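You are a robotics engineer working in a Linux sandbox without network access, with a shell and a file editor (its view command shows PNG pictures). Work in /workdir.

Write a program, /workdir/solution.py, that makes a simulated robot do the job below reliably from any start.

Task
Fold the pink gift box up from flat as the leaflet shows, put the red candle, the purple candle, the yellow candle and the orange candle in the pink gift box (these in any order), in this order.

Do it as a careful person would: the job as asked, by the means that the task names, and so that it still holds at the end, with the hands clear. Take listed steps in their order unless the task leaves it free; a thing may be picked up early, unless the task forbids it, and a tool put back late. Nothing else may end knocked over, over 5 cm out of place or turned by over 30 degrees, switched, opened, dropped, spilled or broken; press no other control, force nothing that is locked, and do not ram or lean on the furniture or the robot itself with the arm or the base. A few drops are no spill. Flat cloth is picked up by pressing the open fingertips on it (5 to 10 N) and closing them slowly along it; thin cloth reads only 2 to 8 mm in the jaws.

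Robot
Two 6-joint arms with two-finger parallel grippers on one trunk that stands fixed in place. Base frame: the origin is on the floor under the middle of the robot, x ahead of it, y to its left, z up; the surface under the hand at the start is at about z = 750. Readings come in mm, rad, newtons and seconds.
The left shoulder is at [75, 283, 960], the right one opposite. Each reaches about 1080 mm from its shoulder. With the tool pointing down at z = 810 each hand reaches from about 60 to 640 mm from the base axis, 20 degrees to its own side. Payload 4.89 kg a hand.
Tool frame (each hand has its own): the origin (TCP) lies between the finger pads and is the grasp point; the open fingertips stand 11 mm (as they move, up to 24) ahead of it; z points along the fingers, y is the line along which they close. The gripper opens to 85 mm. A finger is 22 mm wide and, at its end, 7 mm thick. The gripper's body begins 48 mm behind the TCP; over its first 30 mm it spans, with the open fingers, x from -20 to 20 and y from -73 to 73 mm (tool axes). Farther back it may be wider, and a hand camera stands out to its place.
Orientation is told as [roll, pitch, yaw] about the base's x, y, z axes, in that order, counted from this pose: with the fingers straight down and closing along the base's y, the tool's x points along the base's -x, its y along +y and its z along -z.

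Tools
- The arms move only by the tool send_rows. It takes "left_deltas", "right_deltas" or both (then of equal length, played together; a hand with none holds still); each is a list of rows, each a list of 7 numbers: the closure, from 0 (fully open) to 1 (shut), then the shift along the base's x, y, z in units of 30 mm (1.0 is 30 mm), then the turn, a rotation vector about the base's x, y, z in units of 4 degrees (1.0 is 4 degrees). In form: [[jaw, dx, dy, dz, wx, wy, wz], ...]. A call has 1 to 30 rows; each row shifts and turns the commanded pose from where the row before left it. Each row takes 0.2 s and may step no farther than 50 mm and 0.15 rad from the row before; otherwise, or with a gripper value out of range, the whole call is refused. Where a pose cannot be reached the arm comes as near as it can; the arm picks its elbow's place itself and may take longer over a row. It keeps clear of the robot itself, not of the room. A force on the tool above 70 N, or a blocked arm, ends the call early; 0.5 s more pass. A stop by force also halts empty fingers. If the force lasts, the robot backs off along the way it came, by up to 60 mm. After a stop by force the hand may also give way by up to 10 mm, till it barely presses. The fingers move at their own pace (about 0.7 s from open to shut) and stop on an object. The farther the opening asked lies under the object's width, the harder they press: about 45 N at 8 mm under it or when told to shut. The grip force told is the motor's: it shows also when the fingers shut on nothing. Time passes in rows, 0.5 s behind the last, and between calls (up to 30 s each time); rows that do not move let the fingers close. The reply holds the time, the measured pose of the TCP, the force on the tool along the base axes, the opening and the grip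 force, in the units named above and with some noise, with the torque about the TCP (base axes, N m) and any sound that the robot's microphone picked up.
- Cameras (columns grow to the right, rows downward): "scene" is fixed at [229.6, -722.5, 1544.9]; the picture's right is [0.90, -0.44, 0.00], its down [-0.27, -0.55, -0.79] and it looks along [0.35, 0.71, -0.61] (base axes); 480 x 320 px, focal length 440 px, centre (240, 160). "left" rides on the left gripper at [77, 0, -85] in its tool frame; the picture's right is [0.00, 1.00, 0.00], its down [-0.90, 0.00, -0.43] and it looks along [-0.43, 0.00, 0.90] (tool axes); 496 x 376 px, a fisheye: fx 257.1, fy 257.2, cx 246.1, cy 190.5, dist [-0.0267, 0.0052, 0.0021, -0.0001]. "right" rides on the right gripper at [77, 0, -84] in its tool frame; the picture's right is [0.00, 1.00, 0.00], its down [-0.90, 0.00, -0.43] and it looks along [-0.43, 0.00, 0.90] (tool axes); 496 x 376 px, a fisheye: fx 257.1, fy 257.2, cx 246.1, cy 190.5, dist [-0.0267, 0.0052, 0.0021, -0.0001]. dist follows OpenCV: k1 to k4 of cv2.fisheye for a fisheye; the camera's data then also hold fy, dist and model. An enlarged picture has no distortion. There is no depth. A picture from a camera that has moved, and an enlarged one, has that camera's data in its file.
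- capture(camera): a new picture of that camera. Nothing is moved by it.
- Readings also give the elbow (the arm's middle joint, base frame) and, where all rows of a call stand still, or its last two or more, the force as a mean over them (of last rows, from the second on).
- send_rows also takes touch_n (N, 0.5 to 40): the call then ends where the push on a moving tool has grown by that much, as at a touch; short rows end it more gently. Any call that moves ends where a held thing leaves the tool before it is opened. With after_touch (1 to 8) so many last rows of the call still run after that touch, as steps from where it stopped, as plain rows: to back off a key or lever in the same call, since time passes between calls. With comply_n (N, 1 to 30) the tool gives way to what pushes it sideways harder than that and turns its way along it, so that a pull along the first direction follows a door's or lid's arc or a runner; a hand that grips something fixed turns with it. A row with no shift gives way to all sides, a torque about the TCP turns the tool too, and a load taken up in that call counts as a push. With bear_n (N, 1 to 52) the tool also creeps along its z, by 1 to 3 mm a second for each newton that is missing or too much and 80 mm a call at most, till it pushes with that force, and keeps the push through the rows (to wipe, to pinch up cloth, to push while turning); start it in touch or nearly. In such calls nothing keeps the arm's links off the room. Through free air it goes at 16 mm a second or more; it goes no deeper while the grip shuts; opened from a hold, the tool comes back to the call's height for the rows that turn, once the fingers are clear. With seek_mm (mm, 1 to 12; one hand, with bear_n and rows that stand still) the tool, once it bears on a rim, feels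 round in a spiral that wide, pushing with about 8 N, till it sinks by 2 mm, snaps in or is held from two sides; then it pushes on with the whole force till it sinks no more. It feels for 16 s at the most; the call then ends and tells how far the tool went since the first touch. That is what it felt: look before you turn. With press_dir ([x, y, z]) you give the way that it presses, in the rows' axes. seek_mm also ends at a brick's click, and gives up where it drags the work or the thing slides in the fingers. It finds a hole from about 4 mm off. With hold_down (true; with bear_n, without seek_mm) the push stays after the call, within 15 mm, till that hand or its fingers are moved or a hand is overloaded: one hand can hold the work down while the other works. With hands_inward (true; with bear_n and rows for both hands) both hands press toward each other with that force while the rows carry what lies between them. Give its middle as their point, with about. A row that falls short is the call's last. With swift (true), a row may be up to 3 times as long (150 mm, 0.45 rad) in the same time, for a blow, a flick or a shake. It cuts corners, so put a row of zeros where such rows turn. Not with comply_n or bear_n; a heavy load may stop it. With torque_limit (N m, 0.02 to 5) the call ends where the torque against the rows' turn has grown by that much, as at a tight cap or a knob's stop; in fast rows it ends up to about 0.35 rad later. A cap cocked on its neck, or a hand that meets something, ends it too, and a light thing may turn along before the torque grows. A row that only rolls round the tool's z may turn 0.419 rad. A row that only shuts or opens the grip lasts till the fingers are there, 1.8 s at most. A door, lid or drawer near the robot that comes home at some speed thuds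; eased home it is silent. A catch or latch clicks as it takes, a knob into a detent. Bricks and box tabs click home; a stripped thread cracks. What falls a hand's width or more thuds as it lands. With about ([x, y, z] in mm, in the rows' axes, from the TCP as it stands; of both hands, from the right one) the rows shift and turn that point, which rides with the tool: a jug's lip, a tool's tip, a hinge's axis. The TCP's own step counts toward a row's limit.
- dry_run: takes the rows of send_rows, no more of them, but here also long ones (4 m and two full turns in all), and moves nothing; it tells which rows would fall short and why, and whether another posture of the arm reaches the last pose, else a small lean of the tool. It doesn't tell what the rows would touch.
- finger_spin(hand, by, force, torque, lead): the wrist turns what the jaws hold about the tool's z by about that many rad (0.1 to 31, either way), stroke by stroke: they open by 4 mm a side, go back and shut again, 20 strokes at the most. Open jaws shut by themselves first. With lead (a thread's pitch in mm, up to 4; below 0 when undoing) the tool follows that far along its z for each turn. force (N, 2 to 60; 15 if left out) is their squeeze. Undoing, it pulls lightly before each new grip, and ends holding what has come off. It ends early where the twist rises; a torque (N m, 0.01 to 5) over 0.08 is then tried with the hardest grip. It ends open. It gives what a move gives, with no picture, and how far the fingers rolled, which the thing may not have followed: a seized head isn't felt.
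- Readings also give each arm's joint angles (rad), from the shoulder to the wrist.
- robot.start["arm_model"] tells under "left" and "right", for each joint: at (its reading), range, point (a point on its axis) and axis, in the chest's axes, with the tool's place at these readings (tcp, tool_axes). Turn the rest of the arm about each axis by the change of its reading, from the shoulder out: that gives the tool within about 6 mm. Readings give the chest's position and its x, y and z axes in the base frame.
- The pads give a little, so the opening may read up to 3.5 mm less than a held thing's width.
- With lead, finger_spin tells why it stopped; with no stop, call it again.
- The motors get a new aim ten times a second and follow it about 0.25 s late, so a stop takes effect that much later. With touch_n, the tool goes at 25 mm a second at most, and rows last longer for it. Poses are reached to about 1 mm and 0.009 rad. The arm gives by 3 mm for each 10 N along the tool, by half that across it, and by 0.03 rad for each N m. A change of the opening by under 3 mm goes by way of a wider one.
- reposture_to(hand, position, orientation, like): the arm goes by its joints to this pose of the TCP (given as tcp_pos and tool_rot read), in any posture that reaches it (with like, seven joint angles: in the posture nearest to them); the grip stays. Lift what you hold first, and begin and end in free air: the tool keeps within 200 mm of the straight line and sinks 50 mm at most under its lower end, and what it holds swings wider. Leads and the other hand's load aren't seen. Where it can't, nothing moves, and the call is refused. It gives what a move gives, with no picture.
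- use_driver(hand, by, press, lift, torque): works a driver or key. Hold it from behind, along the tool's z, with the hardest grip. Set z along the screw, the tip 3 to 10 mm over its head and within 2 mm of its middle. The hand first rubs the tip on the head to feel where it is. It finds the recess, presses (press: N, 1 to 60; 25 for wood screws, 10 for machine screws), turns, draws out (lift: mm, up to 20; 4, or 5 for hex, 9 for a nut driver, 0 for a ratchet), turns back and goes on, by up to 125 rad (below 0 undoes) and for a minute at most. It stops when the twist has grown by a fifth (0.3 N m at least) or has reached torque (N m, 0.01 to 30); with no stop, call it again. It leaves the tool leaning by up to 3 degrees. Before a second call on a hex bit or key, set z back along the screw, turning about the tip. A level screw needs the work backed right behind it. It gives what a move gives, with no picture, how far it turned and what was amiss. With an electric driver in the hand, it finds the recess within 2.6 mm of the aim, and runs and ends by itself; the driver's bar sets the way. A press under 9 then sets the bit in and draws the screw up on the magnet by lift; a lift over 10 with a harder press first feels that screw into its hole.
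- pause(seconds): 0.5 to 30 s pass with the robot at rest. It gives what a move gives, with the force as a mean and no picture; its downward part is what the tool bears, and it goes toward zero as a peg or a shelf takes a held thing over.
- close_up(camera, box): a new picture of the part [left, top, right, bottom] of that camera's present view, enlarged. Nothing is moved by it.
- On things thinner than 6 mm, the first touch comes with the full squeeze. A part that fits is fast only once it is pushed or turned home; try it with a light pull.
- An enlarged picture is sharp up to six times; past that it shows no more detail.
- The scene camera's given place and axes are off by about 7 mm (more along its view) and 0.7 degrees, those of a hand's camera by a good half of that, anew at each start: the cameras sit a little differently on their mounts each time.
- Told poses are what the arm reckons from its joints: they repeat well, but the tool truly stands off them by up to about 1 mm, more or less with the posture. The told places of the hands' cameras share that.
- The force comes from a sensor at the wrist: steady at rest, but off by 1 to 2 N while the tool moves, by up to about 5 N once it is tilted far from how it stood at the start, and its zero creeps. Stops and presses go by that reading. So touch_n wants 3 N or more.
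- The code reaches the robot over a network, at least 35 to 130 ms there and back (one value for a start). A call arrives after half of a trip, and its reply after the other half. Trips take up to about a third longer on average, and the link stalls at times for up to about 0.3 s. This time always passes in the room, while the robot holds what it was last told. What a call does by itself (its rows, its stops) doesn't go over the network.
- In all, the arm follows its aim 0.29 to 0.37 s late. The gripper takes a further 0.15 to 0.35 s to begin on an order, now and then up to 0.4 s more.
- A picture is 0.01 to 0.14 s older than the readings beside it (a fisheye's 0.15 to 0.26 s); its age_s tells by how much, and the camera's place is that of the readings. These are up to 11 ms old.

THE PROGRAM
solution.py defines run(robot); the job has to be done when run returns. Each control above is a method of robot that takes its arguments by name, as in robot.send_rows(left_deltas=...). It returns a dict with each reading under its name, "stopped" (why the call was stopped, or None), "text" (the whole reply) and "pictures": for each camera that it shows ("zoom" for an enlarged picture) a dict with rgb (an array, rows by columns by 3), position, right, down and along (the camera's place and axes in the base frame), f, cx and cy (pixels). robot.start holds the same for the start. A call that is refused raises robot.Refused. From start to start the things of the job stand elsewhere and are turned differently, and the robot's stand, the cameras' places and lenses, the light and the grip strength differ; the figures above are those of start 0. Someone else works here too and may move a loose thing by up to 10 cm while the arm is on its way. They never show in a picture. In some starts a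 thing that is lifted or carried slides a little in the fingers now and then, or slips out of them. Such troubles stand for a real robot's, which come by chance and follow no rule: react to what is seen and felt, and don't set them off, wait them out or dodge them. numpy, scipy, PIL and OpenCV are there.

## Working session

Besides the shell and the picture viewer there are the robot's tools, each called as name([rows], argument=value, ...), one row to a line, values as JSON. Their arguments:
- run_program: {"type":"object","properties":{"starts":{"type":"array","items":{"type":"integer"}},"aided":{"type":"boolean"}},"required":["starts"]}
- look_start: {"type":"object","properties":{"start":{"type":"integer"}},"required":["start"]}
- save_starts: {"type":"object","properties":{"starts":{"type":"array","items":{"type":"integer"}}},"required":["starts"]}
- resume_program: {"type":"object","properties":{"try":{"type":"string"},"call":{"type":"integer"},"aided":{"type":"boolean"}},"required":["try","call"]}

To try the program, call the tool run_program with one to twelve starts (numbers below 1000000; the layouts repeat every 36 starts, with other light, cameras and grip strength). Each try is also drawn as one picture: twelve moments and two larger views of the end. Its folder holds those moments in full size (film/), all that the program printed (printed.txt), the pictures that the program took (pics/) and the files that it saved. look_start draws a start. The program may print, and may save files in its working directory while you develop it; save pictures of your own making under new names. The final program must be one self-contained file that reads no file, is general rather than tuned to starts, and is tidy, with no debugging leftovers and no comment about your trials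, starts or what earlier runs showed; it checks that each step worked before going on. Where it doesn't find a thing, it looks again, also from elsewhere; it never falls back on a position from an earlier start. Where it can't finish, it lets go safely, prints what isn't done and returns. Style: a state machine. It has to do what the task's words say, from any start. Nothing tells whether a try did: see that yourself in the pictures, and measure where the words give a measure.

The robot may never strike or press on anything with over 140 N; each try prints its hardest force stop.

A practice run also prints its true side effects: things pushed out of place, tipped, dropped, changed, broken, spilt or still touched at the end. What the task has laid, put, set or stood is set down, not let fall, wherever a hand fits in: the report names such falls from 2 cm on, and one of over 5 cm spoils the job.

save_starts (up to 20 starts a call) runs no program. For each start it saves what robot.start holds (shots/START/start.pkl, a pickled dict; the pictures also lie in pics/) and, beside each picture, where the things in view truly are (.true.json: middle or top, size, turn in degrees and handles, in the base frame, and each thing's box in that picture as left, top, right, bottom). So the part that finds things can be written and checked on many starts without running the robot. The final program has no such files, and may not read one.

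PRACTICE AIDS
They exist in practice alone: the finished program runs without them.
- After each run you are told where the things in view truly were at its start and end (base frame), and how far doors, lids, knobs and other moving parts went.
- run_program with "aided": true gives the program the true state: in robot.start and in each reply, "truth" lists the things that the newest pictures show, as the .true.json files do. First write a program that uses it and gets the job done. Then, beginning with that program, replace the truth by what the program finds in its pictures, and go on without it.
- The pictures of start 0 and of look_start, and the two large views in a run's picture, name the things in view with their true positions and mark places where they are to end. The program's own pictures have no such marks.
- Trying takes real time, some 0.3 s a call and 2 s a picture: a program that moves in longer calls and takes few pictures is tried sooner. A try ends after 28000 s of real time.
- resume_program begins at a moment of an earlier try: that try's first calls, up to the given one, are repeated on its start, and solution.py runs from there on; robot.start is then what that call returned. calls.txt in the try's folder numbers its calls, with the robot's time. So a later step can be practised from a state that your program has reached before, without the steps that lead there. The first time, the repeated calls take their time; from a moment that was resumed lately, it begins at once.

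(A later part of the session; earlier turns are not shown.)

```bash
cd /workdir; cat src/d_vision.py src/e_paths.py
```

```text
# ------------------------------------------------------------------ vision

# Colours as (log red/green, log blue/green), counted from the mat's grey.
COLOURS = {"mat": (0.0, 0.0), "paint": (0.1, -0.16), "pink": (0.29, 0.04), "print": (0.6, 0.1),
           "red": (1.1, 0.07), "purple": (0.42, 0.6), "yellow": (0.29, -1.2),
           "orange": (0.6, -0.65), "wood": (0.12, -0.42), "cold": (-0.4, 0.1)}


class Picture:
    """A picture with its camera; `mount` corrects the camera's told place and axes."""

    def __init__(self, data, mount=np.zeros(6)):
        self.data, self.mount = data, mount
        self.rgb = cv2.GaussianBlur(data["rgb"].astype(np.float32), (0, 0), 0.7)
        self.size = self.rgb.shape[:2]
        self.position = np.asarray(data["position"], float)
        self.axes = np.column_stack([data["right"], data["down"], data["along"]])
        self.labels = self.pinkness = None

    def project(self, points, mount=None):
        mount = self.mount if mount is None else mount
        local = ((points - self.position) @ self.axes - mount[:3]) @ rotation(mount[3:])
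        across, depth, lens = local[..., :2], local[..., 2], self.data
        if lens.get("model") == "fisheye":
            radius = norm(across) + 1e-9
            angle = np.arctan2(radius, depth)
            scale = angle * np.polyval([*lens["dist"][::-1], 1], angle ** 2) / radius
        else:
            scale = 1 / np.maximum(depth, 1.0)
        focal = (lens["f"], lens.get("fy", lens["f"]))
        return across * scale[..., None] * focal + (lens["cx"], lens["cy"]) - 0.5

    def shows(self, pixels):
        return ((pixels > 2) & (pixels < np.subtract(self.size[::-1], 3))).all(-1)

    @staticmethod
    def sample(image, pixels, how=cv2.INTER_LINEAR):
        return cv2.remap(image, pixels.astype(np.float32), None, how)

    def from_above(self, image, points):
        """An image's values at a grid of points, and which of them are in view."""
        pixels = self.project(points)
        return self.sample(image, pixels), self.shows(pixels)

    def tints(self):
        """Log red/green, log blue/green and where the pixel is a fairly bright grey."""
        logs = np.log(self.rgb + 4)
        red, blue = logs[..., 0] - logs[..., 1], logs[..., 2] - logs[..., 1]
        grey = (logs[..., 1] > 4.2) & (abs(red - 0.04) < 0.17) & (blue < 0.15) & (blue > -0.35)
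        return red, blue, grey

    def classify(self, desk):
        """Name each pixel's colour, taking the mat as the measure of grey."""
        mat = desk.out(grid(np.arange(20, 420, 6), np.arange(30 - DESK_WIDTH, -30, 6)))
        green, seen = self.from_above(self.rgb[..., 1], mat)
        if seen.sum() > 200:
            self.rgb *= 110 / np.clip(np.percentile(green[seen], 75), 30, 110)
        red, blue, grey = self.tints()
        values, seen = self.from_above(np.dstack([red, blue, grey, self.rgb[..., 1]]), mat)
        values = values[seen & (values[..., 2] > 0.99)]
        if len(values) > 100:
            lean = values[:, 1] - values[:, 0]
            values = values[lean > np.percentile(lean, 35)]
        red0, blue0, _, level = np.median(values, 0) if len(values) > 50 else (0, 0, 0, 140)
        tint = np.dstack([red - red0, blue - blue0])
        self.labels = norm(tint[:, :, None] - np.array(list(COLOURS.values()))).argmin(2)
        brightest = self.rgb.max(2)
        dull = (self.labels <= list(COLOURS).index("print")) & (brightest < 0.42 * level)
        self.labels[dull | (brightest < 0.16 * level)] = -1
        glare = (self.rgb[..., 0] > 243) & (self.labels < list(COLOURS).index("pink"))
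        self.labels[glare] = -1
        r, g, b = (self.rgb / np.exp([red0, 0, blue0])).transpose(2, 0, 1)
        self.pinkness = ((r - g) + 0.6 * (b - g)).astype(np.float32)
        return self

    def hide(self, shape):
        """An arm is as grey as the mat, so the grey that it may cover is left unnamed."""
        centres, radii = shape.centres[0], shape.radii + 4
        sight = centres - self.position
        across = np.cross(sight, self.axes[:, 0])
        across, aside = (a * (radii / norm(a))[:, None] for a in (across, np.cross(sight, across)))
        discs = np.stack([centres + cos(a) * across + sin(a) * aside for a in range(0, 360, 20)], 1)
        ahead = sight @ self.axes[:, 2] > radii
        if ahead.any():
            self.labels[(self.silhouette(discs[ahead]) > 0) & self.mask("mat", "paint", "wood")] = -1
        return self

    def mask(self, *names):
        return np.isin(self.labels, [list(COLOURS).index(name) for name in names])

    def shows_empty(self, foot):
        """Whether the place where a candle would stand is in plain view, and bare."""
        pixels = self.project(foot + grid((-8, 0, 8), (-8, 0, 8)) + CANDLE_H / 2 * Z)
        bare = self.sample(self.mask("mat").astype(np.uint8), pixels, cv2.INTER_NEAREST)
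        return bool((self.shows(pixels) & (bare > 0)).all()) and self.data.get("model") == "fisheye"

    def silhouette(self, outlines):
        canvas = np.zeros(self.size, np.uint8)
        for outline in self.project(outlines).clip(-2000, 2000):
            cv2.fillPoly(canvas, [np.round(outline * 8).astype(np.int32)], 1, shift=3)
        return canvas


def climb(score, start, steps, rounds):
    """Pattern search for a higher score, halving the steps in each round."""
    best, top = np.array(start, float), score(start)
    moves = np.vstack([np.diag(steps), -np.diag(steps)]).astype(float)
    for _ in range(rounds):
        for _ in range(30):
            before = top
            for move in moves:
                value = score(best + move)
                if value > top:
                    best, top = best + move, value
            if top == before:
                break
        moves /= 2
    return top, best


class MatEdges:
    """Where the bluish mat borders on warmer things, as gradients on the table's plane."""

    STEP = 5
    XS, YS = np.arange(0, 1600, STEP), np.arange(-1300, 1000, STEP)

    def __init__(self, pictures):
        points = grid(self.XS, self.YS) + TABLE * Z
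        total, count = 0.0, 0
        for picture in pictures:
            red, blue, grey = picture.tints()
            values, seen = picture.from_above(np.dstack([blue - red, grey]), points)
            usable = (seen & (values[..., 1] > 0.9)).astype(np.float32)
            weight = cv2.GaussianBlur(usable, (0, 0), 2)
            blueness = cv2.GaussianBlur(values[..., 0] * usable, (0, 0), 2) / (weight + 1e-6)
            known = cv2.erode((weight > 0.25).astype(np.uint8), np.ones((3, 3)))
            total = total + np.stack(np.gradient(blueness), -1).clip(-0.05, 0.05) * known[..., None]
            count = count + known
        self.slope = (total / np.sqrt(np.maximum(count, 1.0))[..., None]).astype(np.float32)

    def sums(self, frame, us, vs):
        """Running sums: of the slope in u along v, and of the slope in v along u."""
        cells = (frame.out(grid(us, vs))[..., 1::-1] - (self.YS[0], self.XS[0])) / self.STEP
        slope = Picture.sample(self.slope, cells)
        return np.cumsum(slope @ frame.u[:2], 1), np.cumsum(slope @ frame.v[:2], 0)

    def desk(self):
        """The desk's frame: from its front left corner, u into the desk, the wall at v = 0."""
        us, vs = np.arange(100, 1500, self.STEP), np.arange(-900, 1100, self.STEP)
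        width, depth = int(DESK_WIDTH / self.STEP), 500 // self.STEP
        found = []
        for yaw in np.arange(-80.0, 80.0):
            frame = Frame((0, 0), yaw)
            front, sides = self.sums(frame, us, vs)
            sides = sides[depth:] - sides[:-depth]
            score = (front[:-depth, width:] - front[:-depth, :-width]
                     - sides[:, width:] + sides[:, :-width])
            i, j = np.unravel_index(score.argmax(), score.shape)
            found.append((score[i, j], frame.moved(us[i], vs[j + width])))
        return max(found, key=lambda f: f[0])[1]

    def leaflet(self, desk):
        """The frame in the middle of the leaflet's foot, with u pointing behind it."""
        us, vs = np.arange(-80, 260, self.STEP), np.arange(-360, 360, self.STEP)
        width = int(LEAFLET_WIDTH / self.STEP)
        found = []
        for yaw in np.arange(-20.0, 21.0):
            frame = desk.moved(350, -DESK_WIDTH / 2, yaw)
            foot, _ = self.sums(frame, us, vs)
            score = foot[:, :-width] - foot[:, width:]
            i, j = np.unravel_index(score.argmax(), score.shape)
            found.append((score[i, j], frame.moved(us[i], vs[j] + LEAFLET_WIDTH / 2)))
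        return max(found, key=lambda f: f[0])[1]


def overlap(pictures, weights, outlines):
    return sum(cv2.sumElems(cv2.bitwise_and(w, w, mask=p.silhouette(outlines)))[0]
               for p, w in zip(pictures, weights))


def card_weights(pictures):
    """For each pixel: 1 for card, -1 for what lies behind the card, 0 for what may hide it."""
    return [p.mask("pink").astype(np.float32) - p.mask("mat", "paint", "wood") for p in pictures]


def edge_points(corners, shares):
    """Points at these shares of every edge of a polygon, in order round it."""
    ahead = np.roll(corners, -1, 0) - corners
    return (corners[:, None] + shares[:, None] * ahead[:, None]).reshape(-1, 3)


def box_outlines(box, angles=(87.0, 87.0)):
    """The panels' outlines in the box's frame, each with the same number of points."""
    return np.array([edge_points(corners, np.arange(0, 1, len(corners) / 23.9))
                     for corners, _ in box.panels(angles)])


def card_score(pictures, box):
    return overlap(pictures, card_weights(pictures), box.frame.out(box_outlines(box)))


def search_box(pictures, box, area, yaws):
    """The frame in which the box's silhouette covers the pink best."""
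    weights, outlines = card_weights(pictures), box_outlines(box)
    pink = sum(np.multiply(*p.from_above(w, area)) for p, w in zip(pictures, weights)) > 0.5
    pink = cv2.morphologyEx(pink.astype(np.uint8), cv2.MORPH_OPEN, np.ones((5, 5))) > 0
    if pink.sum() < 200:
        return None

    def score(q):
        return overlap(pictures, weights, Frame(q, q[2]).out(outlines))

    middle = area[pink].mean(0)[:2]
    starts = sorted(((*middle, yaw) for yaw in yaws), key=score)[-2:]
    starts.append((*box.frame.origin[:2], box.frame.yaw))
    _, q = max((climb(score, s, (16, 16, 8), 4) for s in starts), key=lambda f: f[0])
    return Frame(q, q[2])


def fit_box(pictures, box, calibrate=False):
    """Fit the box's outline to the pink's edges.

    Gives the frame, the long walls' angles, the camera's mount and how many
    edge points agree.  The mount is fitted too if `calibrate` is set.
    """
    shares = (np.arange(10) + 0.5) / 10
    panels = box.panels()
    lengths = np.concatenate([np.repeat(norm(np.roll(c, -1, 0) - c) * sure, 10) for c, sure in panels])
    chosen = lengths > 30
    weight = np.sqrt(lengths[chosen] / 100)
    prior = np.array([*box.frame.origin[:2], box.frame.yaw, 90, 90, *pictures[0].mount])
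    spread = np.array([50, 50, 20] + [1 if box.closed else 5] * 2
                      + ([2.5] * 3 + [0.3] * 3 if calibrate else [1e-3] * 6))

    def points(q, slide=0.0):
        local = np.vstack([edge_points(c, shares + slide) for c, _ in box.panels(q[3:5])])
        return Frame(q, q[2]).out(local[chosen])

    def measure(picture, q, reach):
        picture.mount = q[5:]
        pixels = picture.project(points(q))
        normal = (picture.project(points(q, 0.01)) - pixels) @ np.array([[0, 1], [-1, 0]])
        normal /= norm(normal)[:, None] + 1e-9
        cover = picture.silhouette(Frame(q, q[2]).out(box_outlines(box, q[3:5])))
        ends = picture.sample(cover, pixels[:, None] + np.array([[-4], [4]]) * normal[:, None],
                              cv2.INTER_NEAREST).astype(int)
        normal *= (ends[:, 0] - ends[:, 1])[:, None]
        offsets = np.arange(-reach - 2, reach + 2.1, 0.5)
        lines = pixels[:, None] + offsets[:, None] * normal[:, None]
        profile = picture.sample(picture.pinkness, lines)
        kinds = picture.sample(card_weights([picture])[0], lines, cv2.INTER_NEAREST)
        drop = (profile[:, :-8] - profile[:, 8:]) * (kinds[:, :-8] > 0) * (kinds[:, 8:] < 0)
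        use = (drop.max(1) > 8) & picture.shows(lines).all(1) & (ends[:, 0] != ends[:, 1])
        window = np.take_along_axis(profile, drop.argmax(1)[:, None] + np.arange(9), 1)
        filled = (window - window[:, 8:]) / np.maximum(window[:, :1] - window[:, 8:], 1)
        edge = offsets[drop.argmax(1)] + 0.5 * filled.clip(0, 1).sum(1) - 0.25
        return picture, use, normal[use], (pixels + edge[:, None] * normal)[use]

    def misses(q, edges):
        model = points(q)
        return np.concatenate([((p.project(model[use], q[5:]) - found) * normal).sum(1) * weight[use]
                               for p, use, normal, found in edges])

    steps = np.zeros(len(prior))
    for reach in (9, 5, 3):
        edges = [measure(p, prior + steps * spread, reach) for p in pictures]

        def residuals(s):
            miss = misses(prior + s * spread, edges)
            return np.concatenate([miss / np.sqrt(0.5 + abs(miss)), 0.7 * s])

        steps = least_squares(residuals, steps, max_nfev=15).x
    q = prior + steps * spread
    agreeing = int((abs(misses(q, edges)) < 1.2).sum())
    return Frame(q, q[2]), dict(zip(SIGNS, q[3:5])), q[5:], agreeing


def find_candle(picture, colour, area):
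    """A candle's place on the table and the share of it that shows; None if it doesn't."""
    own = picture.mask(colour)
    if colour == "red":
        own |= picture.mask("print") & (cv2.dilate(own.astype(np.uint8), np.ones((3, 3))) > 0)
    above, seen = picture.from_above(own.astype(np.float32), area + CANDLE_H / 2 * Z)
    blob = cv2.GaussianBlur(above * seen, (0, 0), 3)
    if blob.max() < 0.45:
        return None
    weights = [cv2.GaussianBlur(own - 0.7 * picture.mask("mat", "paint", "pink"), (0, 0), 2)]
    rings = np.array([CANDLE_R * heading(a) + z * Z for a in range(0, 360, 20)
                      for z in (1, CANDLE_H - 6)])

    def outline(q):
        points = rings + (*q, TABLE)
        hull = cv2.convexHull(picture.project(points).astype(np.float32), returnPoints=False)
        return points[hull[:, 0]][None]

    start = area[np.unravel_index(blob.argmax(), blob.shape)][:2]
    _, q = climb(lambda q: overlap([picture], weights, outline(q)), start, (4, 4), 4)
    whole = cv2.contourArea(picture.project(outline(q)[0]).astype(np.float32))
    share = (own & (picture.silhouette(outline(q)) > 0)).sum() / max(whole, 1.0)
    return (np.array([*q, TABLE]), share) if share > 0.35 else None


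# ------------------------------------------------------------------ the worker's strokes

HALF_FINGER, FINGER_DEPTH = 11.0, 13.0
HOVER = 80.0
STIFFNESS = 3.1


def beside(hinge, x, z, camera):
    """Shut fingers whose narrow side is at (x, z) from a crease, facing it."""
    return fingertips(hinge.at(x + HALF_FINGER, 0, z), camera)


def wall_upright(hinge, camera):
    """From under a long wall's raised edge, push the wall upright."""
    poses = [beside(hinge, 56, 1.5, camera)]
    for angle in (*range(14, 30, 4), *range(32, 60, 6), *range(62, 91, 7)):
        edge = WALL - np.interp(angle, (30, 60), (3.5, 0))
        below = np.interp(angle, (45, 90), (12, 18)) - CARD / 2
        poses.append(beside(hinge, edge * cos(angle) + CARD / 2 * sin(angle),
                            edge * sin(angle) - below, camera))
    return poses


def wall_over(hinge, camera, angles, off=CARD / 2):
    """Follow a long wall's outside while it bends in past upright."""
    return [beside(hinge, 40 * cos(a) + off * sin(a),
                   CARD / 2 + 40 * sin(a) - off * cos(a) - np.interp(a, (90, 130), (3, 0.5)), camera)
            for a in angles]


def ear_sweep(box, end, side, camera, angles):
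    """Follow an ear's outside as it swings in; at 0 it is in line with its wall."""
    poses = []
    for a in angles:
        off = CARD / 2 + HALF_FINGER * abs(cos(a)) + FINGER_DEPTH * abs(sin(a))
        u, v = EAR_U + 42 * cos(a) + off * sin(a), HALF_V - 42 * sin(a) + off * cos(a)
        poses.append(fingertips(box.frame.at(end * u, side * v, np.interp(a, (5, 50), (7, 30))), camera))
    return poses


def wall_nudge(box, end, side, camera):
    """Come up to a long wall that its ear has pulled outward."""
    hinge = box.wall_hinge(side, 60 * end)
    return [beside(hinge, x, z, camera) for x, z in ((19, HOVER), (19, 35), (1, 35))]


def flap_upright(hinge, camera):
    """From under the flap's raised edge, curl it and then swing it up."""
    curl = [(56.4 + 53 * cos(a), 53 * sin(a) - 12) for a in range(16, 57, 5)]
    rise = [(98.4 * cos(a), 98.4 * sin(a) - 14) for a in range(32, 65, 4)]
    return [beside(hinge, x, z, camera) for x, z in [(116, 3)] + curl + rise]


def astride(hinge, x, z, opening, camera):
    """Fingers across a crease, with the inner finger's pad at (x, z) from it."""
    return fingertips(hinge.at(x + opening / 2, 0, z), camera, opening)


def flap_regrip(hinge, camera, twist):
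    """Keep the flap up while the hand turns by a quarter and opens."""
    turning = [fingertips(hinge.at(43 + HALF_FINGER * cos(a) + FINGER_DEPTH * sin(a), 0, 74.5),
                          camera + twist * a / 90) for a in range(6, 91, 6)]
    return turning + [astride(hinge, 56, 74.5, w, camera + twist) for w in range(4, 41, 4)]


def flap_over(hinge, camera):
    """Roll the inner wall over the ears and down with the inner finger."""
    way = ((40, 78, 40), (24, 82, 40), (8, 83, 40), (-8, 80, 40), (-20, 72, 40), (-26, 62, 40),
           (-27, 54, 40), (-27, 44, 36), (-27, 36, 32), (-28, 24, 34), (-28, 14, 33), (-27, 6, 31))
    return [astride(hinge, *step, camera) for step in way]


def wall_grip(box, side, camera, opening=0.0):
    """Fingers on both sides of a long wall; `camera` counts from the box's u."""
    return fingertips(box.frame.at(0, side * (HALF_V + 1), 32), box.frame.yaw + camera, opening)


def pin_pose(point, camera, lean):
    """Shut fingers that lean and touch the card at a point."""
    return fingertips(point + (CARD + HALF_FINGER * sin(lean)) * Z, camera, lean=lean)


def candle_grip(foot, camera, lean, opening):
    """The pads about the middle of a candle whose foot is at this point."""
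    return Pose(foot + 24 * Z - 9.5 * along_fingers(camera, lean), camera, lean, opening)
```

```bash
cd /workdir; cat src/f_plan.py src/g_hands.py
```

```text
# ------------------------------------------------------------------ planning

AMPLE = 22.0
UNREACHABLE = -60.0

Stance = namedtuple("Stance", "clearance part pin choices shapes")
Plan = namedtuple("Plan", "way grip stance after")
Transfer = namedtuple("Transfer", "score arm grip goal")


class Room:
    """What stands round the work, and how much room it leaves an arm."""

    def __init__(self, desk, leaflet):
        self.desk, self.leaflet = desk, leaflet
        self.candles = {}

    def area(self):
        """A grid on the part of the desk where the box and the candles can be."""
        return self.desk.out(grid(np.arange(-120, 560, 4), np.arange(-DESK_WIDTH - 100, 40, 4)))

    def furniture_gap(self, points):
        """The distance of points from the wall, the leaflet and the things beside the desk."""
        local = self.desk.into(points)
        sheet = self.leaflet.into(points) @ rotation(LEAFLET_LEAN * Y)
        half = LEAFLET_WIDTH / 2 + 10
        return np.min([-local[..., 1],
                       cuboid_gap(sheet, (0, -half, -200), (300, half, LEAFLET_LENGTH)),
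                       cuboid_gap(local, (-20, -1500, -99), (900, -DESK_WIDTH - 110, 110)),
                       cuboid_gap(local, (450, -1500, -99), (900, -560, 60))], 0)

    def clearance(self, shape, box=None, folding=None, candles=()):
        """For each pose the least gap; fingers may come nearer to card and candles."""
        gaps = [self.furniture_gap(shape.centres) + 4]
        if box is not None:
            gaps.append(box.gap(box.standing(folding), shape.centres) + 12)
        gaps += [candle_gap(shape.centres, foot) + 12 for foot in candles]
        table = (shape.centres[..., 2] - TABLE - shape.radii)[:, 2 * len(Arm.FINGER):].min(1)
        gap = np.minimum((np.min(gaps, 0) - shape.radii).min(1), table)
        return np.where(shape.reachable, np.minimum(gap, AMPLE), UNREACHABLE)


def candle_gap(points, foot):
    aside = norm((points - foot)[..., :2]) - CANDLE_R
    above = points[..., 2] - foot[..., 2] - CANDLE_H
    return np.hypot(np.maximum(aside, 0), np.maximum(above, 0)) + np.minimum(np.maximum(aside, above), 0)


def into_places(places, points):
    """Points in each of many frames that are given as rows (x, y, yaw)."""
    c, s = cos(places[..., 2:]), sin(places[..., 2:])
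    dx, dy = points[:, 0] - places[..., :1], points[:, 1] - places[..., 1:2]
    return np.stack([c * dx + s * dy, c * dy - s * dx, 0 * dx], -1)


def out_of_places(places, points):
    c, s = cos(places[..., 2:]), sin(places[..., 2:])
    x = places[..., :1] + c * points[:, 0] - s * points[:, 1]
    y = places[..., 1:2] + s * points[:, 0] + c * points[:, 1]
    return np.stack([x, y, TABLE + 0 * x], -1)


def sweep_gap(box, way, points):
    """How near the card comes to each point while the box passes these places."""
    local = into_places(way, points)
    return np.min([cuboid_gap(local, (*low[:2], -99), (*high[:2], 99))
                   for low, high in box.footprint()], 0).min(-2)


def place_of(frame):
    return np.array([*frame.origin[:2], frame.yaw])


class Planner:
    """Chooses where the box lies and how the hands stand, for the most clearance."""

    def __init__(self, room, worker, holder):
        self.room, self.worker, self.holder = room, worker, holder

    # -------------------------------------------------------------- the two hands on the box

    def pins(self, box, spots, cameras, folding=None):
        """The holder's poses that fit, with their shape and clearance."""
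        pins = [pin_pose(box.frame.at(*spot), camera, lean)
                for spot, camera, lean in product(spots, cameras, (20, 27, 35))
                if self.room.desk.into(box.frame.at(*spot))[0] > 40]
        if not pins:
            return []
        gap = np.minimum(self.room.clearance(self.holder.shape(pins), box, folding),
                         self.room.clearance(self.holder.shape([p.at_height(HOVER) for p in pins])))
        return [(pin, g - 0.02 * pin.lean) for pin, g in zip(pins, gap) if g > 4]

    def option_gaps(self, pin_shape, options):
        """The clearance of each of the worker's options (lists of poses) for each pin."""
        table = np.full((len(pin_shape.centres), len(options)), UNREACHABLE)
        for i, poses in enumerate(options):
            shape = self.worker.shape(poses)
            own = self.room.clearance(shape).min()
            if own > 0 and self.room.desk.into(poses[0].tip)[0] > -250:
                table[:, i] = np.minimum(shape_gap(pin_shape, shape).min(1), own)
        return table

    def on_table(self, point):
        return self.room.desk.into(point)[0] > 12

    def wall_stance(self, box, side):
        home = self.holder.home(box.frame.origin)
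        spots = [(u, side * v) for u in (-60, -30, 0, 30, 60) for v in (-8, 6)]
        pins = self.pins(box, spots, home + np.array([0, 15, -15, 35, -35, 60, -60]), side)
        if not pins:
            return None
        pin_shape = self.holder.shape([pin for pin, _ in pins])
        pin_u = box.frame.into([pin.tip for pin, _ in pins])[:, :1]
        us = np.array([-60, -45, -30, -15, 0, 15, 30, 45, 60])
        hinges = [box.wall_hinge(side, u) for u in us]
        stances = []
        for camera in (hinges[0].yaw, hinges[0].yaw + 180):
            lifts = [[beside(h, x, z, camera) for x, z in ((60, 0), (60, HOVER), (32, 33))]
                     for h in hinges]
            bends = [wall_upright(h, camera)[::7] + wall_over(h, camera, (90, 120, 156))
                     + [beside(h, 5, HOVER, camera)] for h in hinges]
            # The first push has to pass near the pin, or the box turns about it.
            lever = abs(us - pin_u)
            lift = self.option_gaps(pin_shape, lifts) - 0.05 * lever - 3 * np.maximum(lever - 32, 0)
            lift[:, [not self.on_table(poses[0].tip) for poses in lifts]] = UNREACHABLE
            bend = self.option_gaps(pin_shape, bends) - 0.02 * abs(us)
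            gaps = np.array([lift.max(1), bend.max(1), [g for _, g in pins]])
            total = gaps.min(0) + 0.05 * (gaps.mean(0) - gaps.min(0))
            best = total.argmax()
            i, j = lift[best].argmax(), bend[best].argmax()
            pin = pins[best][0]
            stances.append(Stance(total[best], ("wall", side), pin, (camera, us[i], us[j]),
                                  (self.holder.shape([pin]), self.worker.shape(lifts[i] + bends[j]))))
        return max(stances, key=lambda s: s.clearance)

    def end_stance(self, box, end):
        hinge = box.end_hinge(end)
        if not self.on_table(hinge.at(FLAP + 10)):
            return None
        spots = [(-end * u, v) for u in (15, 30, 45) for v in (0, -15, 15)]
        pins = self.pins(box, spots, hinge.yaw + 180 + np.array([0, 15, -15, 30, -30, 45, -45]))
        if not pins:
            return None
        across = (hinge.yaw + 90, hinge.yaw - 90)
        parts = [{camera: ear_sweep(box, end, side, camera, (-40, 20, 90, 150))
                  + [p.at_height(HOVER) for p in ear_sweep(box, end, side, camera, (-40, 90))]
                  + wall_nudge(box, end, side, camera)
                  for camera in across} for side in SIGNS]
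        parts.append({(camera, twist): [beside(hinge, FLAP + 7, z, camera) for z in (0, HOVER)]
                      + flap_upright(hinge, camera)[6::6] + flap_regrip(hinge, camera, twist)[:15:3]
                      + flap_over(hinge, camera + twist)[1::3] + flap_over(hinge, camera + twist)[-1:]
                      for camera in (hinge.yaw, hinge.yaw + 180) for twist in (90, -90)})
        pin_shape = self.holder.shape([pin for pin, _ in pins])
        tables = [self.option_gaps(pin_shape, list(part.values())) for part in parts]
        gaps = np.array([table.max(1) for table in tables] + [[g for _, g in pins]])
        total = gaps.min(0) + 0.05 * (gaps.mean(0) - gaps.min(0))
        best = total.argmax()
        choices = [list(part)[table[best].argmax()] for part, table in zip(parts, tables)]
        poses = [pose for part, choice in zip(parts, choices) for pose in part[choice]]
        pin = pins[best][0]
        return Stance(total[best], ("end", end), pin, choices,
                      (self.holder.shape([pin]), self.worker.shape(poses)))

    def stance(self, box):
        """The best way to make the next fold with the box where it is."""
        if len(box.raised) < 2:
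            stances = [self.wall_stance(box, side) for side in SIGNS if side not in box.raised]
        else:
            stances = [self.end_stance(box, end) for end in self.open_ends(box)]
        return max(filter(None, stances), key=lambda s: s.clearance, default=None)

    @staticmethod
    def open_ends(box):
        """The ends that may be next; one that was begun comes first."""
        ends = [end for end in SIGNS if end not in box.closed]
        return [end for end in ends if any(e == end for e, _ in box.tucked)] or ends

    # -------------------------------------------------------------- moving the box

    def promising(self, box, places):
        """A quick test of places: the hands reach, and the edge to lift is free."""
        centres = out_of_places(places, np.zeros((1, 3)))[:, 0]
        if len(box.raised) < 2:
            edges = [(0, side * (HALF_V + WALL + 18), 0) for side in SIGNS if side not in box.raised]
        else:
            edges = [(end * (HALF_U + FLAP + 18), 0, 0) for end in self.open_ends(box)]
        edges = out_of_places(places, np.array(edges))
        away = (self.holder.distance(edges) - self.holder.distance(centres)[:, None]) \
            / norm(edges - centres[:, None])
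        free = ((self.room.furniture_gap(edges) > 25) & (self.worker.distance(edges) < 890)
                & (self.room.desk.into(edges)[..., 0] > 12) & (away > (0.6 if len(box.raised) > 1 else -2)))
        return free.any(1) & (self.holder.distance(centres) < 1075)

    def ways(self, box):
        """Ways to move the box, as rows of places, and what each costs."""
        desk, here = self.room.desk, place_of(box.frame)
        centres = desk.out(grid(np.arange(95, 300, 20), np.arange(-520, -210, 25))).reshape(-1, 3)
        turns = np.arange(-210, 211, 10) if box.raised else [0]
        changes = np.array([(*(c[:2] - here[:2]), turn) for c in centres for turn in turns])
        changes = changes[self.promising(box, here + changes)]
        steady = np.linspace(0, 1, 17)
        early, late = np.minimum(2 * steady, 1), np.maximum(2 * steady - 1, 0)
        timings = ((steady, steady), (early, late), (late, early)) if box.raised else ((steady, steady),)
        ways = np.concatenate([here + changes[:, None] * np.column_stack([shift, shift, turn])
                               for shift, turn in timings])
        changes = ways[:, -1] - here
        cost = 60 + (0.4 if box.raised else 1.2) * norm(changes[:, :2]) + 0.3 * abs(changes[:, 2])
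        corners = out_of_places(ways, box.corners())
        gap = np.minimum(-self.room.leaflet.into(corners)[..., 0], -desk.into(corners)[..., 1]).min(2)
        cost += 8 * np.maximum(30 - gap[:, 4:].min(1), 0)
        cost += 2 * np.maximum(125 - desk.into(out_of_places(ways[:, -1], np.zeros((1, 3))))[:, 0, 0], 0)
        candles = np.array(list(self.room.candles.values())).reshape(-1, 3)
        cost += 70 * (sweep_gap(box, ways, candles) < CANDLE_R + 10).sum(1)
        usable = gap.min(1) > np.minimum(gap[:, 0] - 1, 12)
        order = np.argsort(cost[usable])
        return ways[usable][order], cost[usable][order]

    def drag_grip(self, box, way):
        """The best wall and camera side for moving the box along a way."""
        options = []
        for side, camera in product(box.raised, (0, 180)):
            poses = [wall_grip(box.placed(Frame(p, p[2])), side, camera, 40) for p in way]
            poses += [poses[0].at_height(HOVER), poses[-1].at_height(HOVER)]
            options.append((self.room.clearance(self.worker.shape(poses)).min(), (side, camera)))
        return max(options, default=(AMPLE, None))

    def next_fold(self, box, restless=True):
        """Where to put the box for its next fold, how to get it there and how to stand."""
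        def shortfall(clearance):
            return 14 * (AMPLE - 3 - min(clearance, AMPLE - 3)) + (1e4 if clearance < 4 else 0)

        stance = self.stance(box)
        best, least = (place_of(box.frame)[None], None, stance), shortfall(stance.clearance if stance else 0)
        tried = {}
        for way, cost in zip(*self.ways(box)) if least > (60 if restless else 1e4) else ():
            if cost >= least or len(tried) > (120 if least < 1e4 else 700):
                break
            clearance, grip = self.drag_grip(box, way)
            if cost + shortfall(clearance) >= least:
                continue
            key = tuple(np.round(way[-1] % (1e5, 1e5, 360)))
            if key not in tried:
                tried[key] = self.stance(box.placed(Frame(way[-1], way[-1, 2])))
            stance = tried[key]
            if stance and cost + shortfall(min(clearance, stance.clearance)) < least:
                best, least = (way, grip, stance), cost + shortfall(min(clearance, stance.clearance))
        if least >= 1e4:
            return None
        way, _, stance = best
        after = box.placed(Frame(way[-1], way[-1, 2]))
        kind, sign = stance.part
        if kind == "wall":
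            after = after.with_more(raised=sign)
        else:
            after = after.with_more(closed=sign).with_more(tucked=(sign, 1)).with_more(tucked=(sign, -1))
        return Plan(*best, after)

    def all_folds(self, box):
        """The box and its plan before each fold that is left, as far as one is found."""
        steps = []
        while len(box.closed) < 2:
            plan = self.next_fold(box)
            if plan is None:
                break
            steps.append((box, plan))
            box = plan.after
        return steps

    @staticmethod
    def room_for_candles(box, plan, feet):
        """How far candles at these places keep from the card and the hands during a plan."""
        gaps = [sweep_gap(box, plan.way, feet) - CANDLE_R]
        for shape in plan.stance.shapes:
            low = shape.centres[..., 2] - shape.radii < TABLE + CANDLE_H + 20
            radii = np.broadcast_to(shape.radii, low.shape)[low]
            gaps.append((candle_gap(shape.centres[low], feet[:, None]) - radii).min(1) - 4)
        return np.min(gaps, 0)

    # -------------------------------------------------------------- candles

    def grip_scores(self, arm, poses, box, candles, other):
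        """The clearance of each pose, both down at the table and over it."""
        gaps = []
        for shape in (arm.shape(poses), arm.shape([p.shifted(35 * Z) for p in poses]),
                      arm.shape([p.shifted(HOVER * Z) for p in poses])):
            gaps += [self.room.clearance(shape, box, candles=candles), shape_gap(shape, other)[:, 0] - 15]
        return np.min(gaps, 0) - [0.006 * abs(wrap(p.camera - arm.home(p.tcp))) for p in poses]

    def transfer(self, colour, box, goals, merits, resting):
        """The best hand, grip and goal for carrying a candle to one of several places."""
        foot = self.room.candles[colour]
        others = [f for name, f in self.room.candles.items() if name != colour]
        cameras = box.frame.yaw + np.arange(0, 360, 15)
        options = []
        if not len(goals):
            return None
        for arm, other in ((self.worker, self.holder), (self.holder, self.worker)):
            rest = other.shape([resting[other.name]])
            for lean in (0, 15, -15, 30, -30, 42, -42, 50, -50):
                cost = 0.12 * abs(lean) + (arm is self.holder)
                if options and AMPLE + max(merits) - cost < max(o.score for o in options):
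                    break
                grips = [candle_grip(foot, camera, lean, 72) for camera in cameras]
                taking = self.grip_scores(arm, grips, box, others, rest)
                if taking.max() < 9:
                    continue
                sets = [candle_grip(goal, camera, lean, 58) for goal in goals for camera in cameras]
                setting = self.grip_scores(arm, sets, box, others, rest)
                scores = np.minimum(setting, taking.max()) + np.repeat(merits, len(cameras)) - cost
                turns = abs(wrap(cameras - cameras[taking.argmax()]))
                scores += 0.05 * setting - 0.002 * abs(lean) * np.tile(turns, len(goals))
                scores[setting < 9] = -np.inf
                if scores.max() > -np.inf:
                    options.append(Transfer(scores.max(), arm, grips[taking.argmax()], sets[scores.argmax()]))
        return max(options, key=lambda o: o.score, default=None)

    def parking(self, colour, box, steps):
        """Free places on the desk for a candle, and how good each is."""
        desk, foot = self.room.desk, self.room.candles[colour]
        spots = desk.out(grid(np.arange(45, 440, 22), np.arange(45 - DESK_WIDTH, -50, 22))).reshape(-1, 3)
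        free = [self.room.furniture_gap(spots) - 25, sweep_gap(box, place_of(box.frame)[None], spots) - 30]
        free += [norm(spots - f) - 70 for name, f in self.room.candles.items() if name != colour]
        free += [self.room_for_candles(*step, spots) for step in steps[:1]]
        free = np.min(free, 0)
        later = np.min([free] + [self.room_for_candles(*step, spots) for step in steps[1:]], 0)
        merits = (0.5 * np.clip(later, 0, 35) - 0.012 * norm(spots - foot)
                  - 0.12 * np.maximum(self.worker.distance(spots) - 860, 0))
        order = [i for i in np.argsort(-merits) if free[i] > 14]
        chosen = []
        for i in order:
            if len(chosen) < 24 and all(norm(spots[i] - spots[j]) > 40 for j in chosen):
                chosen.append(i)
        return spots[chosen], merits[chosen]

    def seats(self, colour, box):
        """Free places in the box for a candle, and how good each is."""
        local = grid(np.linspace(-56, 56, 9), np.linspace(-31, 31, 5)).reshape(-1, 3) + CARD * Z
        spots = box.frame.out(local)
        # A diamond leaves the fingers most room, if its two middle places are filled first.
        merits = np.max([merit - 0.6 * norm(abs(local[:, :2]) - seat)
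                         for merit, seat in ((9, (0, 31)), (0, (56, 0)))], 0)
        free = np.min([norm((spots - f)[:, :2]) for name, f in self.room.candles.items() if name != colour]
                      + [np.full(len(spots), 99.0)], 0) - 2 * CANDLE_R
        merits += np.minimum(free, 9)
        best = [i for i in np.argsort(-merits) if free[i] > 3][:20]
        return spots[best], merits[best]

    # -------------------------------------------------------------- getting about

    def resting_pose(self, arm):
        """A pose near the arm's base that leaves the desk to the other arm."""
        poses = [Pose(arm.base + radius * heading(angle) + 60 * Z, angle + 180, 0, 0)
                 for radius in (330, 380, 430) for angle in arm.inward * np.arange(-40, 50, 10)]
        shape = arm.shape(poses)
        room = (self.room.furniture_gap(shape.centres) - shape.radii).min(1)
        away = norm((shape.centres[:, :26] - self.room.desk.at(170, -DESK_WIDTH / 2))[..., :2]).min(1)
        return poses[np.argmax(np.minimum(away, 520) + 10 * np.minimum(room, 40) + 1e3 * shape.reachable)]

    def kept_low(self, arm, poses, box, colour, other):
        """A carrying route, lowered wherever nothing stands under it."""
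        others = [f for name, f in self.room.candles.items() if name != colour]
        low = [pose.shifted(-52 * Z) for pose in poses]
        shape, points = arm.shape(low), np.array([pose.tip for pose in low])
        gaps = [self.room.clearance(shape, box, candles=others), shape_gap(shape, other)[:, 0],
                box.gap(box.standing(), points) - 2 * CANDLE_R]
        gaps += [norm((points - foot)[:, :2]) - 3 * CANDLE_R for foot in others]
        free = np.pad(np.min(gaps, 0) > AMPLE - 3, 1, mode="edge")
        free = free[:-2] & free[1:-1] & free[2:]
        return [down if fits else up for down, up, fits in zip(low, poses, free)]

    def free_gaps(self, arm, poses, other):
        shape = arm.shape(poses)
        return np.minimum(self.room.clearance(shape), shape_gap(shape, other).min(1))

    def view(self, arm, point, cameras, height, aside, other):
        """A pose from which the hand's camera, so far aside, looks down on a point."""
        offsets = [0 * X] + [r * heading(a) for r in (50, 100, 160) for a in range(0, 360, 45)]
        options = [(fingertips(point + offset + height * Z + (aside - 77) * heading(camera), camera),
                    0.04 * norm(offset) + 0.5 * i)
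                   for i, camera in enumerate(cameras) for offset in offsets]
        gaps = self.free_gaps(arm, [pose for pose, _ in options], other)
        return options[np.argmax(gaps - [cost for _, cost in options])][0]

    def route(self, arm, start, goal, other):
        """Poses from one free pose to another that keep clear of the room and the other arm."""
        needed = min(self.free_gaps(arm, [start, goal], other).min() - 2, AMPLE - 4)
        turn = wrap(goal.camera - start.camera)
        offsets = [0 * X] + [r * heading(a) for r in (90, 200) for a in range(0, 360, 45)]
        vias = [start.tcp + share * (goal.tcp - start.tcp) + offset + rise * Z
                for share, offset, rise in product((0.5, 0, 1), offsets, (0, 110))]
        options = [(norm(via - start.tcp) + norm(goal.tcp - via) + 2 * abs(turn) + 60 * abs(share - 0.5),
                    via, turn, share)
                   for via, turn, share in product(vias, (turn, turn - 360 * np.sign(turn)), (0.5, 0, 1))]
        best, most = None, min(needed, 2.0)
        for _, via, turn, share in sorted(options, key=lambda o: o[0]):
            middle = Pose(via, start.camera + share * turn, start.lean + share * (goal.lean - start.lean),
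                          goal.opening)
            poses = swing(start, middle) + swing(middle, goal._replace(camera=start.camera + turn))
            clearance = self.free_gaps(arm, poses, other).min()
            if clearance >= needed:
                return poses
            if clearance > most:
                best, most = poses, clearance
        if best is None:
            raise Setback("no free way for the %s arm" % arm.name)
        return best


# ------------------------------------------------------------------ motion

class Hands:
    """Moves the hands by rows and keeps track of the aim that each was last given."""

    def __init__(self, robot):
        self.robot, self.reply = robot, robot.start
        self.aim, self.axes, self.zero = {}, {}, {}
        self.gripping = dict.fromkeys(HANDS, False)
        self.clicks = 0
        for hand in HANDS:
            self.adopt(hand, self.width(hand))

    def width(self, hand):
        return float(np.clip(self.reply[hand + "_gripper_width"], 0, 85))

    def position(self, hand):
        return np.array(self.reply[hand + "_tcp_pos"], float)

    def force(self, hand):
        """The force on a hand, counted from when it last rested free."""
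        reading = self.reply.get(hand + "_mean force", self.reply[hand + "_ft_force"])
        return np.array(reading, float) - self.zero.get(hand, 0.0)

    def adopt(self, hand, opening):
        """Take the measured pose as the aim."""
        turned = Rotation.from_euler("xyz", self.reply[hand + "_tool_rot"]).as_matrix()
        axes = self.axes[hand] = turned @ np.diag([-1.0, 1.0, -1.0])
        self.aim[hand] = Pose(self.position(hand), bearing(axes[:, 0]),
                              -np.degrees(np.arcsin(axes[2, 0])), opening)

    def settle(self, hand):
        """At rest in free air: note where the hand really is and what its sensor reads."""
        self.adopt(hand, self.aim[hand].opening)
        self.zero[hand] = self.force(hand) + self.zero.get(hand, 0.0)

    def take(self, reply):
        self.clicks += str(reply.get("heard") or "").count("click")
        if "left_tcp_pos" in reply:
            self.reply = reply
        return reply

    def move(self, hand, poses, step=40.0, rest=0, **options):
        """Go through the poses; gives why the robot stopped on the way, or None."""
        rows, tcp, axes = [], self.aim[hand].tcp, self.axes[hand]
        for pose in poses:
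            shift, turn = pose.tcp - tcp, turn_between(axes, pose.axes)
            count = int(max(norm(shift) / step, norm(turn) / 8.2) - 1e-6) + 1
            closure = 1.0 if self.gripping[hand] else 1 - pose.opening / 85
            rows += [[closure, *(shift / count / 30), *(turn / count / 4)]] * count
            tcp, axes = pose.tcp, pose.axes
        rows = np.array(rows + [[rows[-1][0], 0, 0, 0, 0, 0, 0]] * rest)
        self.aim[hand], self.axes[hand] = poses[-1], axes
        for part in np.array_split(rows, (len(rows) + 29) // 30):
            reply = self.take(self.robot.send_rows(**{hand + "_deltas": part.tolist()}, **options))
            if reply["stopped"]:
                for each in HANDS:
                    self.adopt(each, self.aim[each].opening)
                return reply["stopped"]
        if norm(self.position(hand) - tcp) > 15 + norm(self.force(hand)):
            self.adopt(hand, self.aim[hand].opening)
            return "fell short"
        return None

    def go(self, hand, poses, **how):
        """A move that has to get to its end."""
        stop = self.move(hand, poses, **how)
        if stop:
            raise Setback("%s hand: %s" % (hand, stop))

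    def shift(self, hand, shift, **how):
        self.go(hand, [self.aim[hand].shifted(shift)], **how)

    def load(self, hand, wanted, tolerance, steps=7):
        """Move the aim until the force on the hand is the wanted one; tells if it is."""
        for _ in range(steps):
            missing = wanted - self.force(hand)
            if norm(missing) < tolerance:
                return True
            self.shift(hand, -missing / STIFFNESS, step=2, rest=3)
        return norm(wanted - self.force(hand)) < 2 * tolerance

    def grip(self, hand, opening):
        """Shut the fingers on something that is about this wide; gives the width read."""
        self.gripping[hand] = True
        self.move(hand, [self.aim[hand].opened(opening)], rest=2)
        return self.width(hand)

    def release(self, hand, opening):
        self.gripping[hand] = False
        self.move(hand, [self.aim[hand].opened(opening)], rest=2)

    def wait(self, seconds):
        self.take(self.robot.pause(seconds=seconds))

    def picture(self, camera):
        return self.take(self.robot.capture(camera=camera))["pictures"][camera]
```

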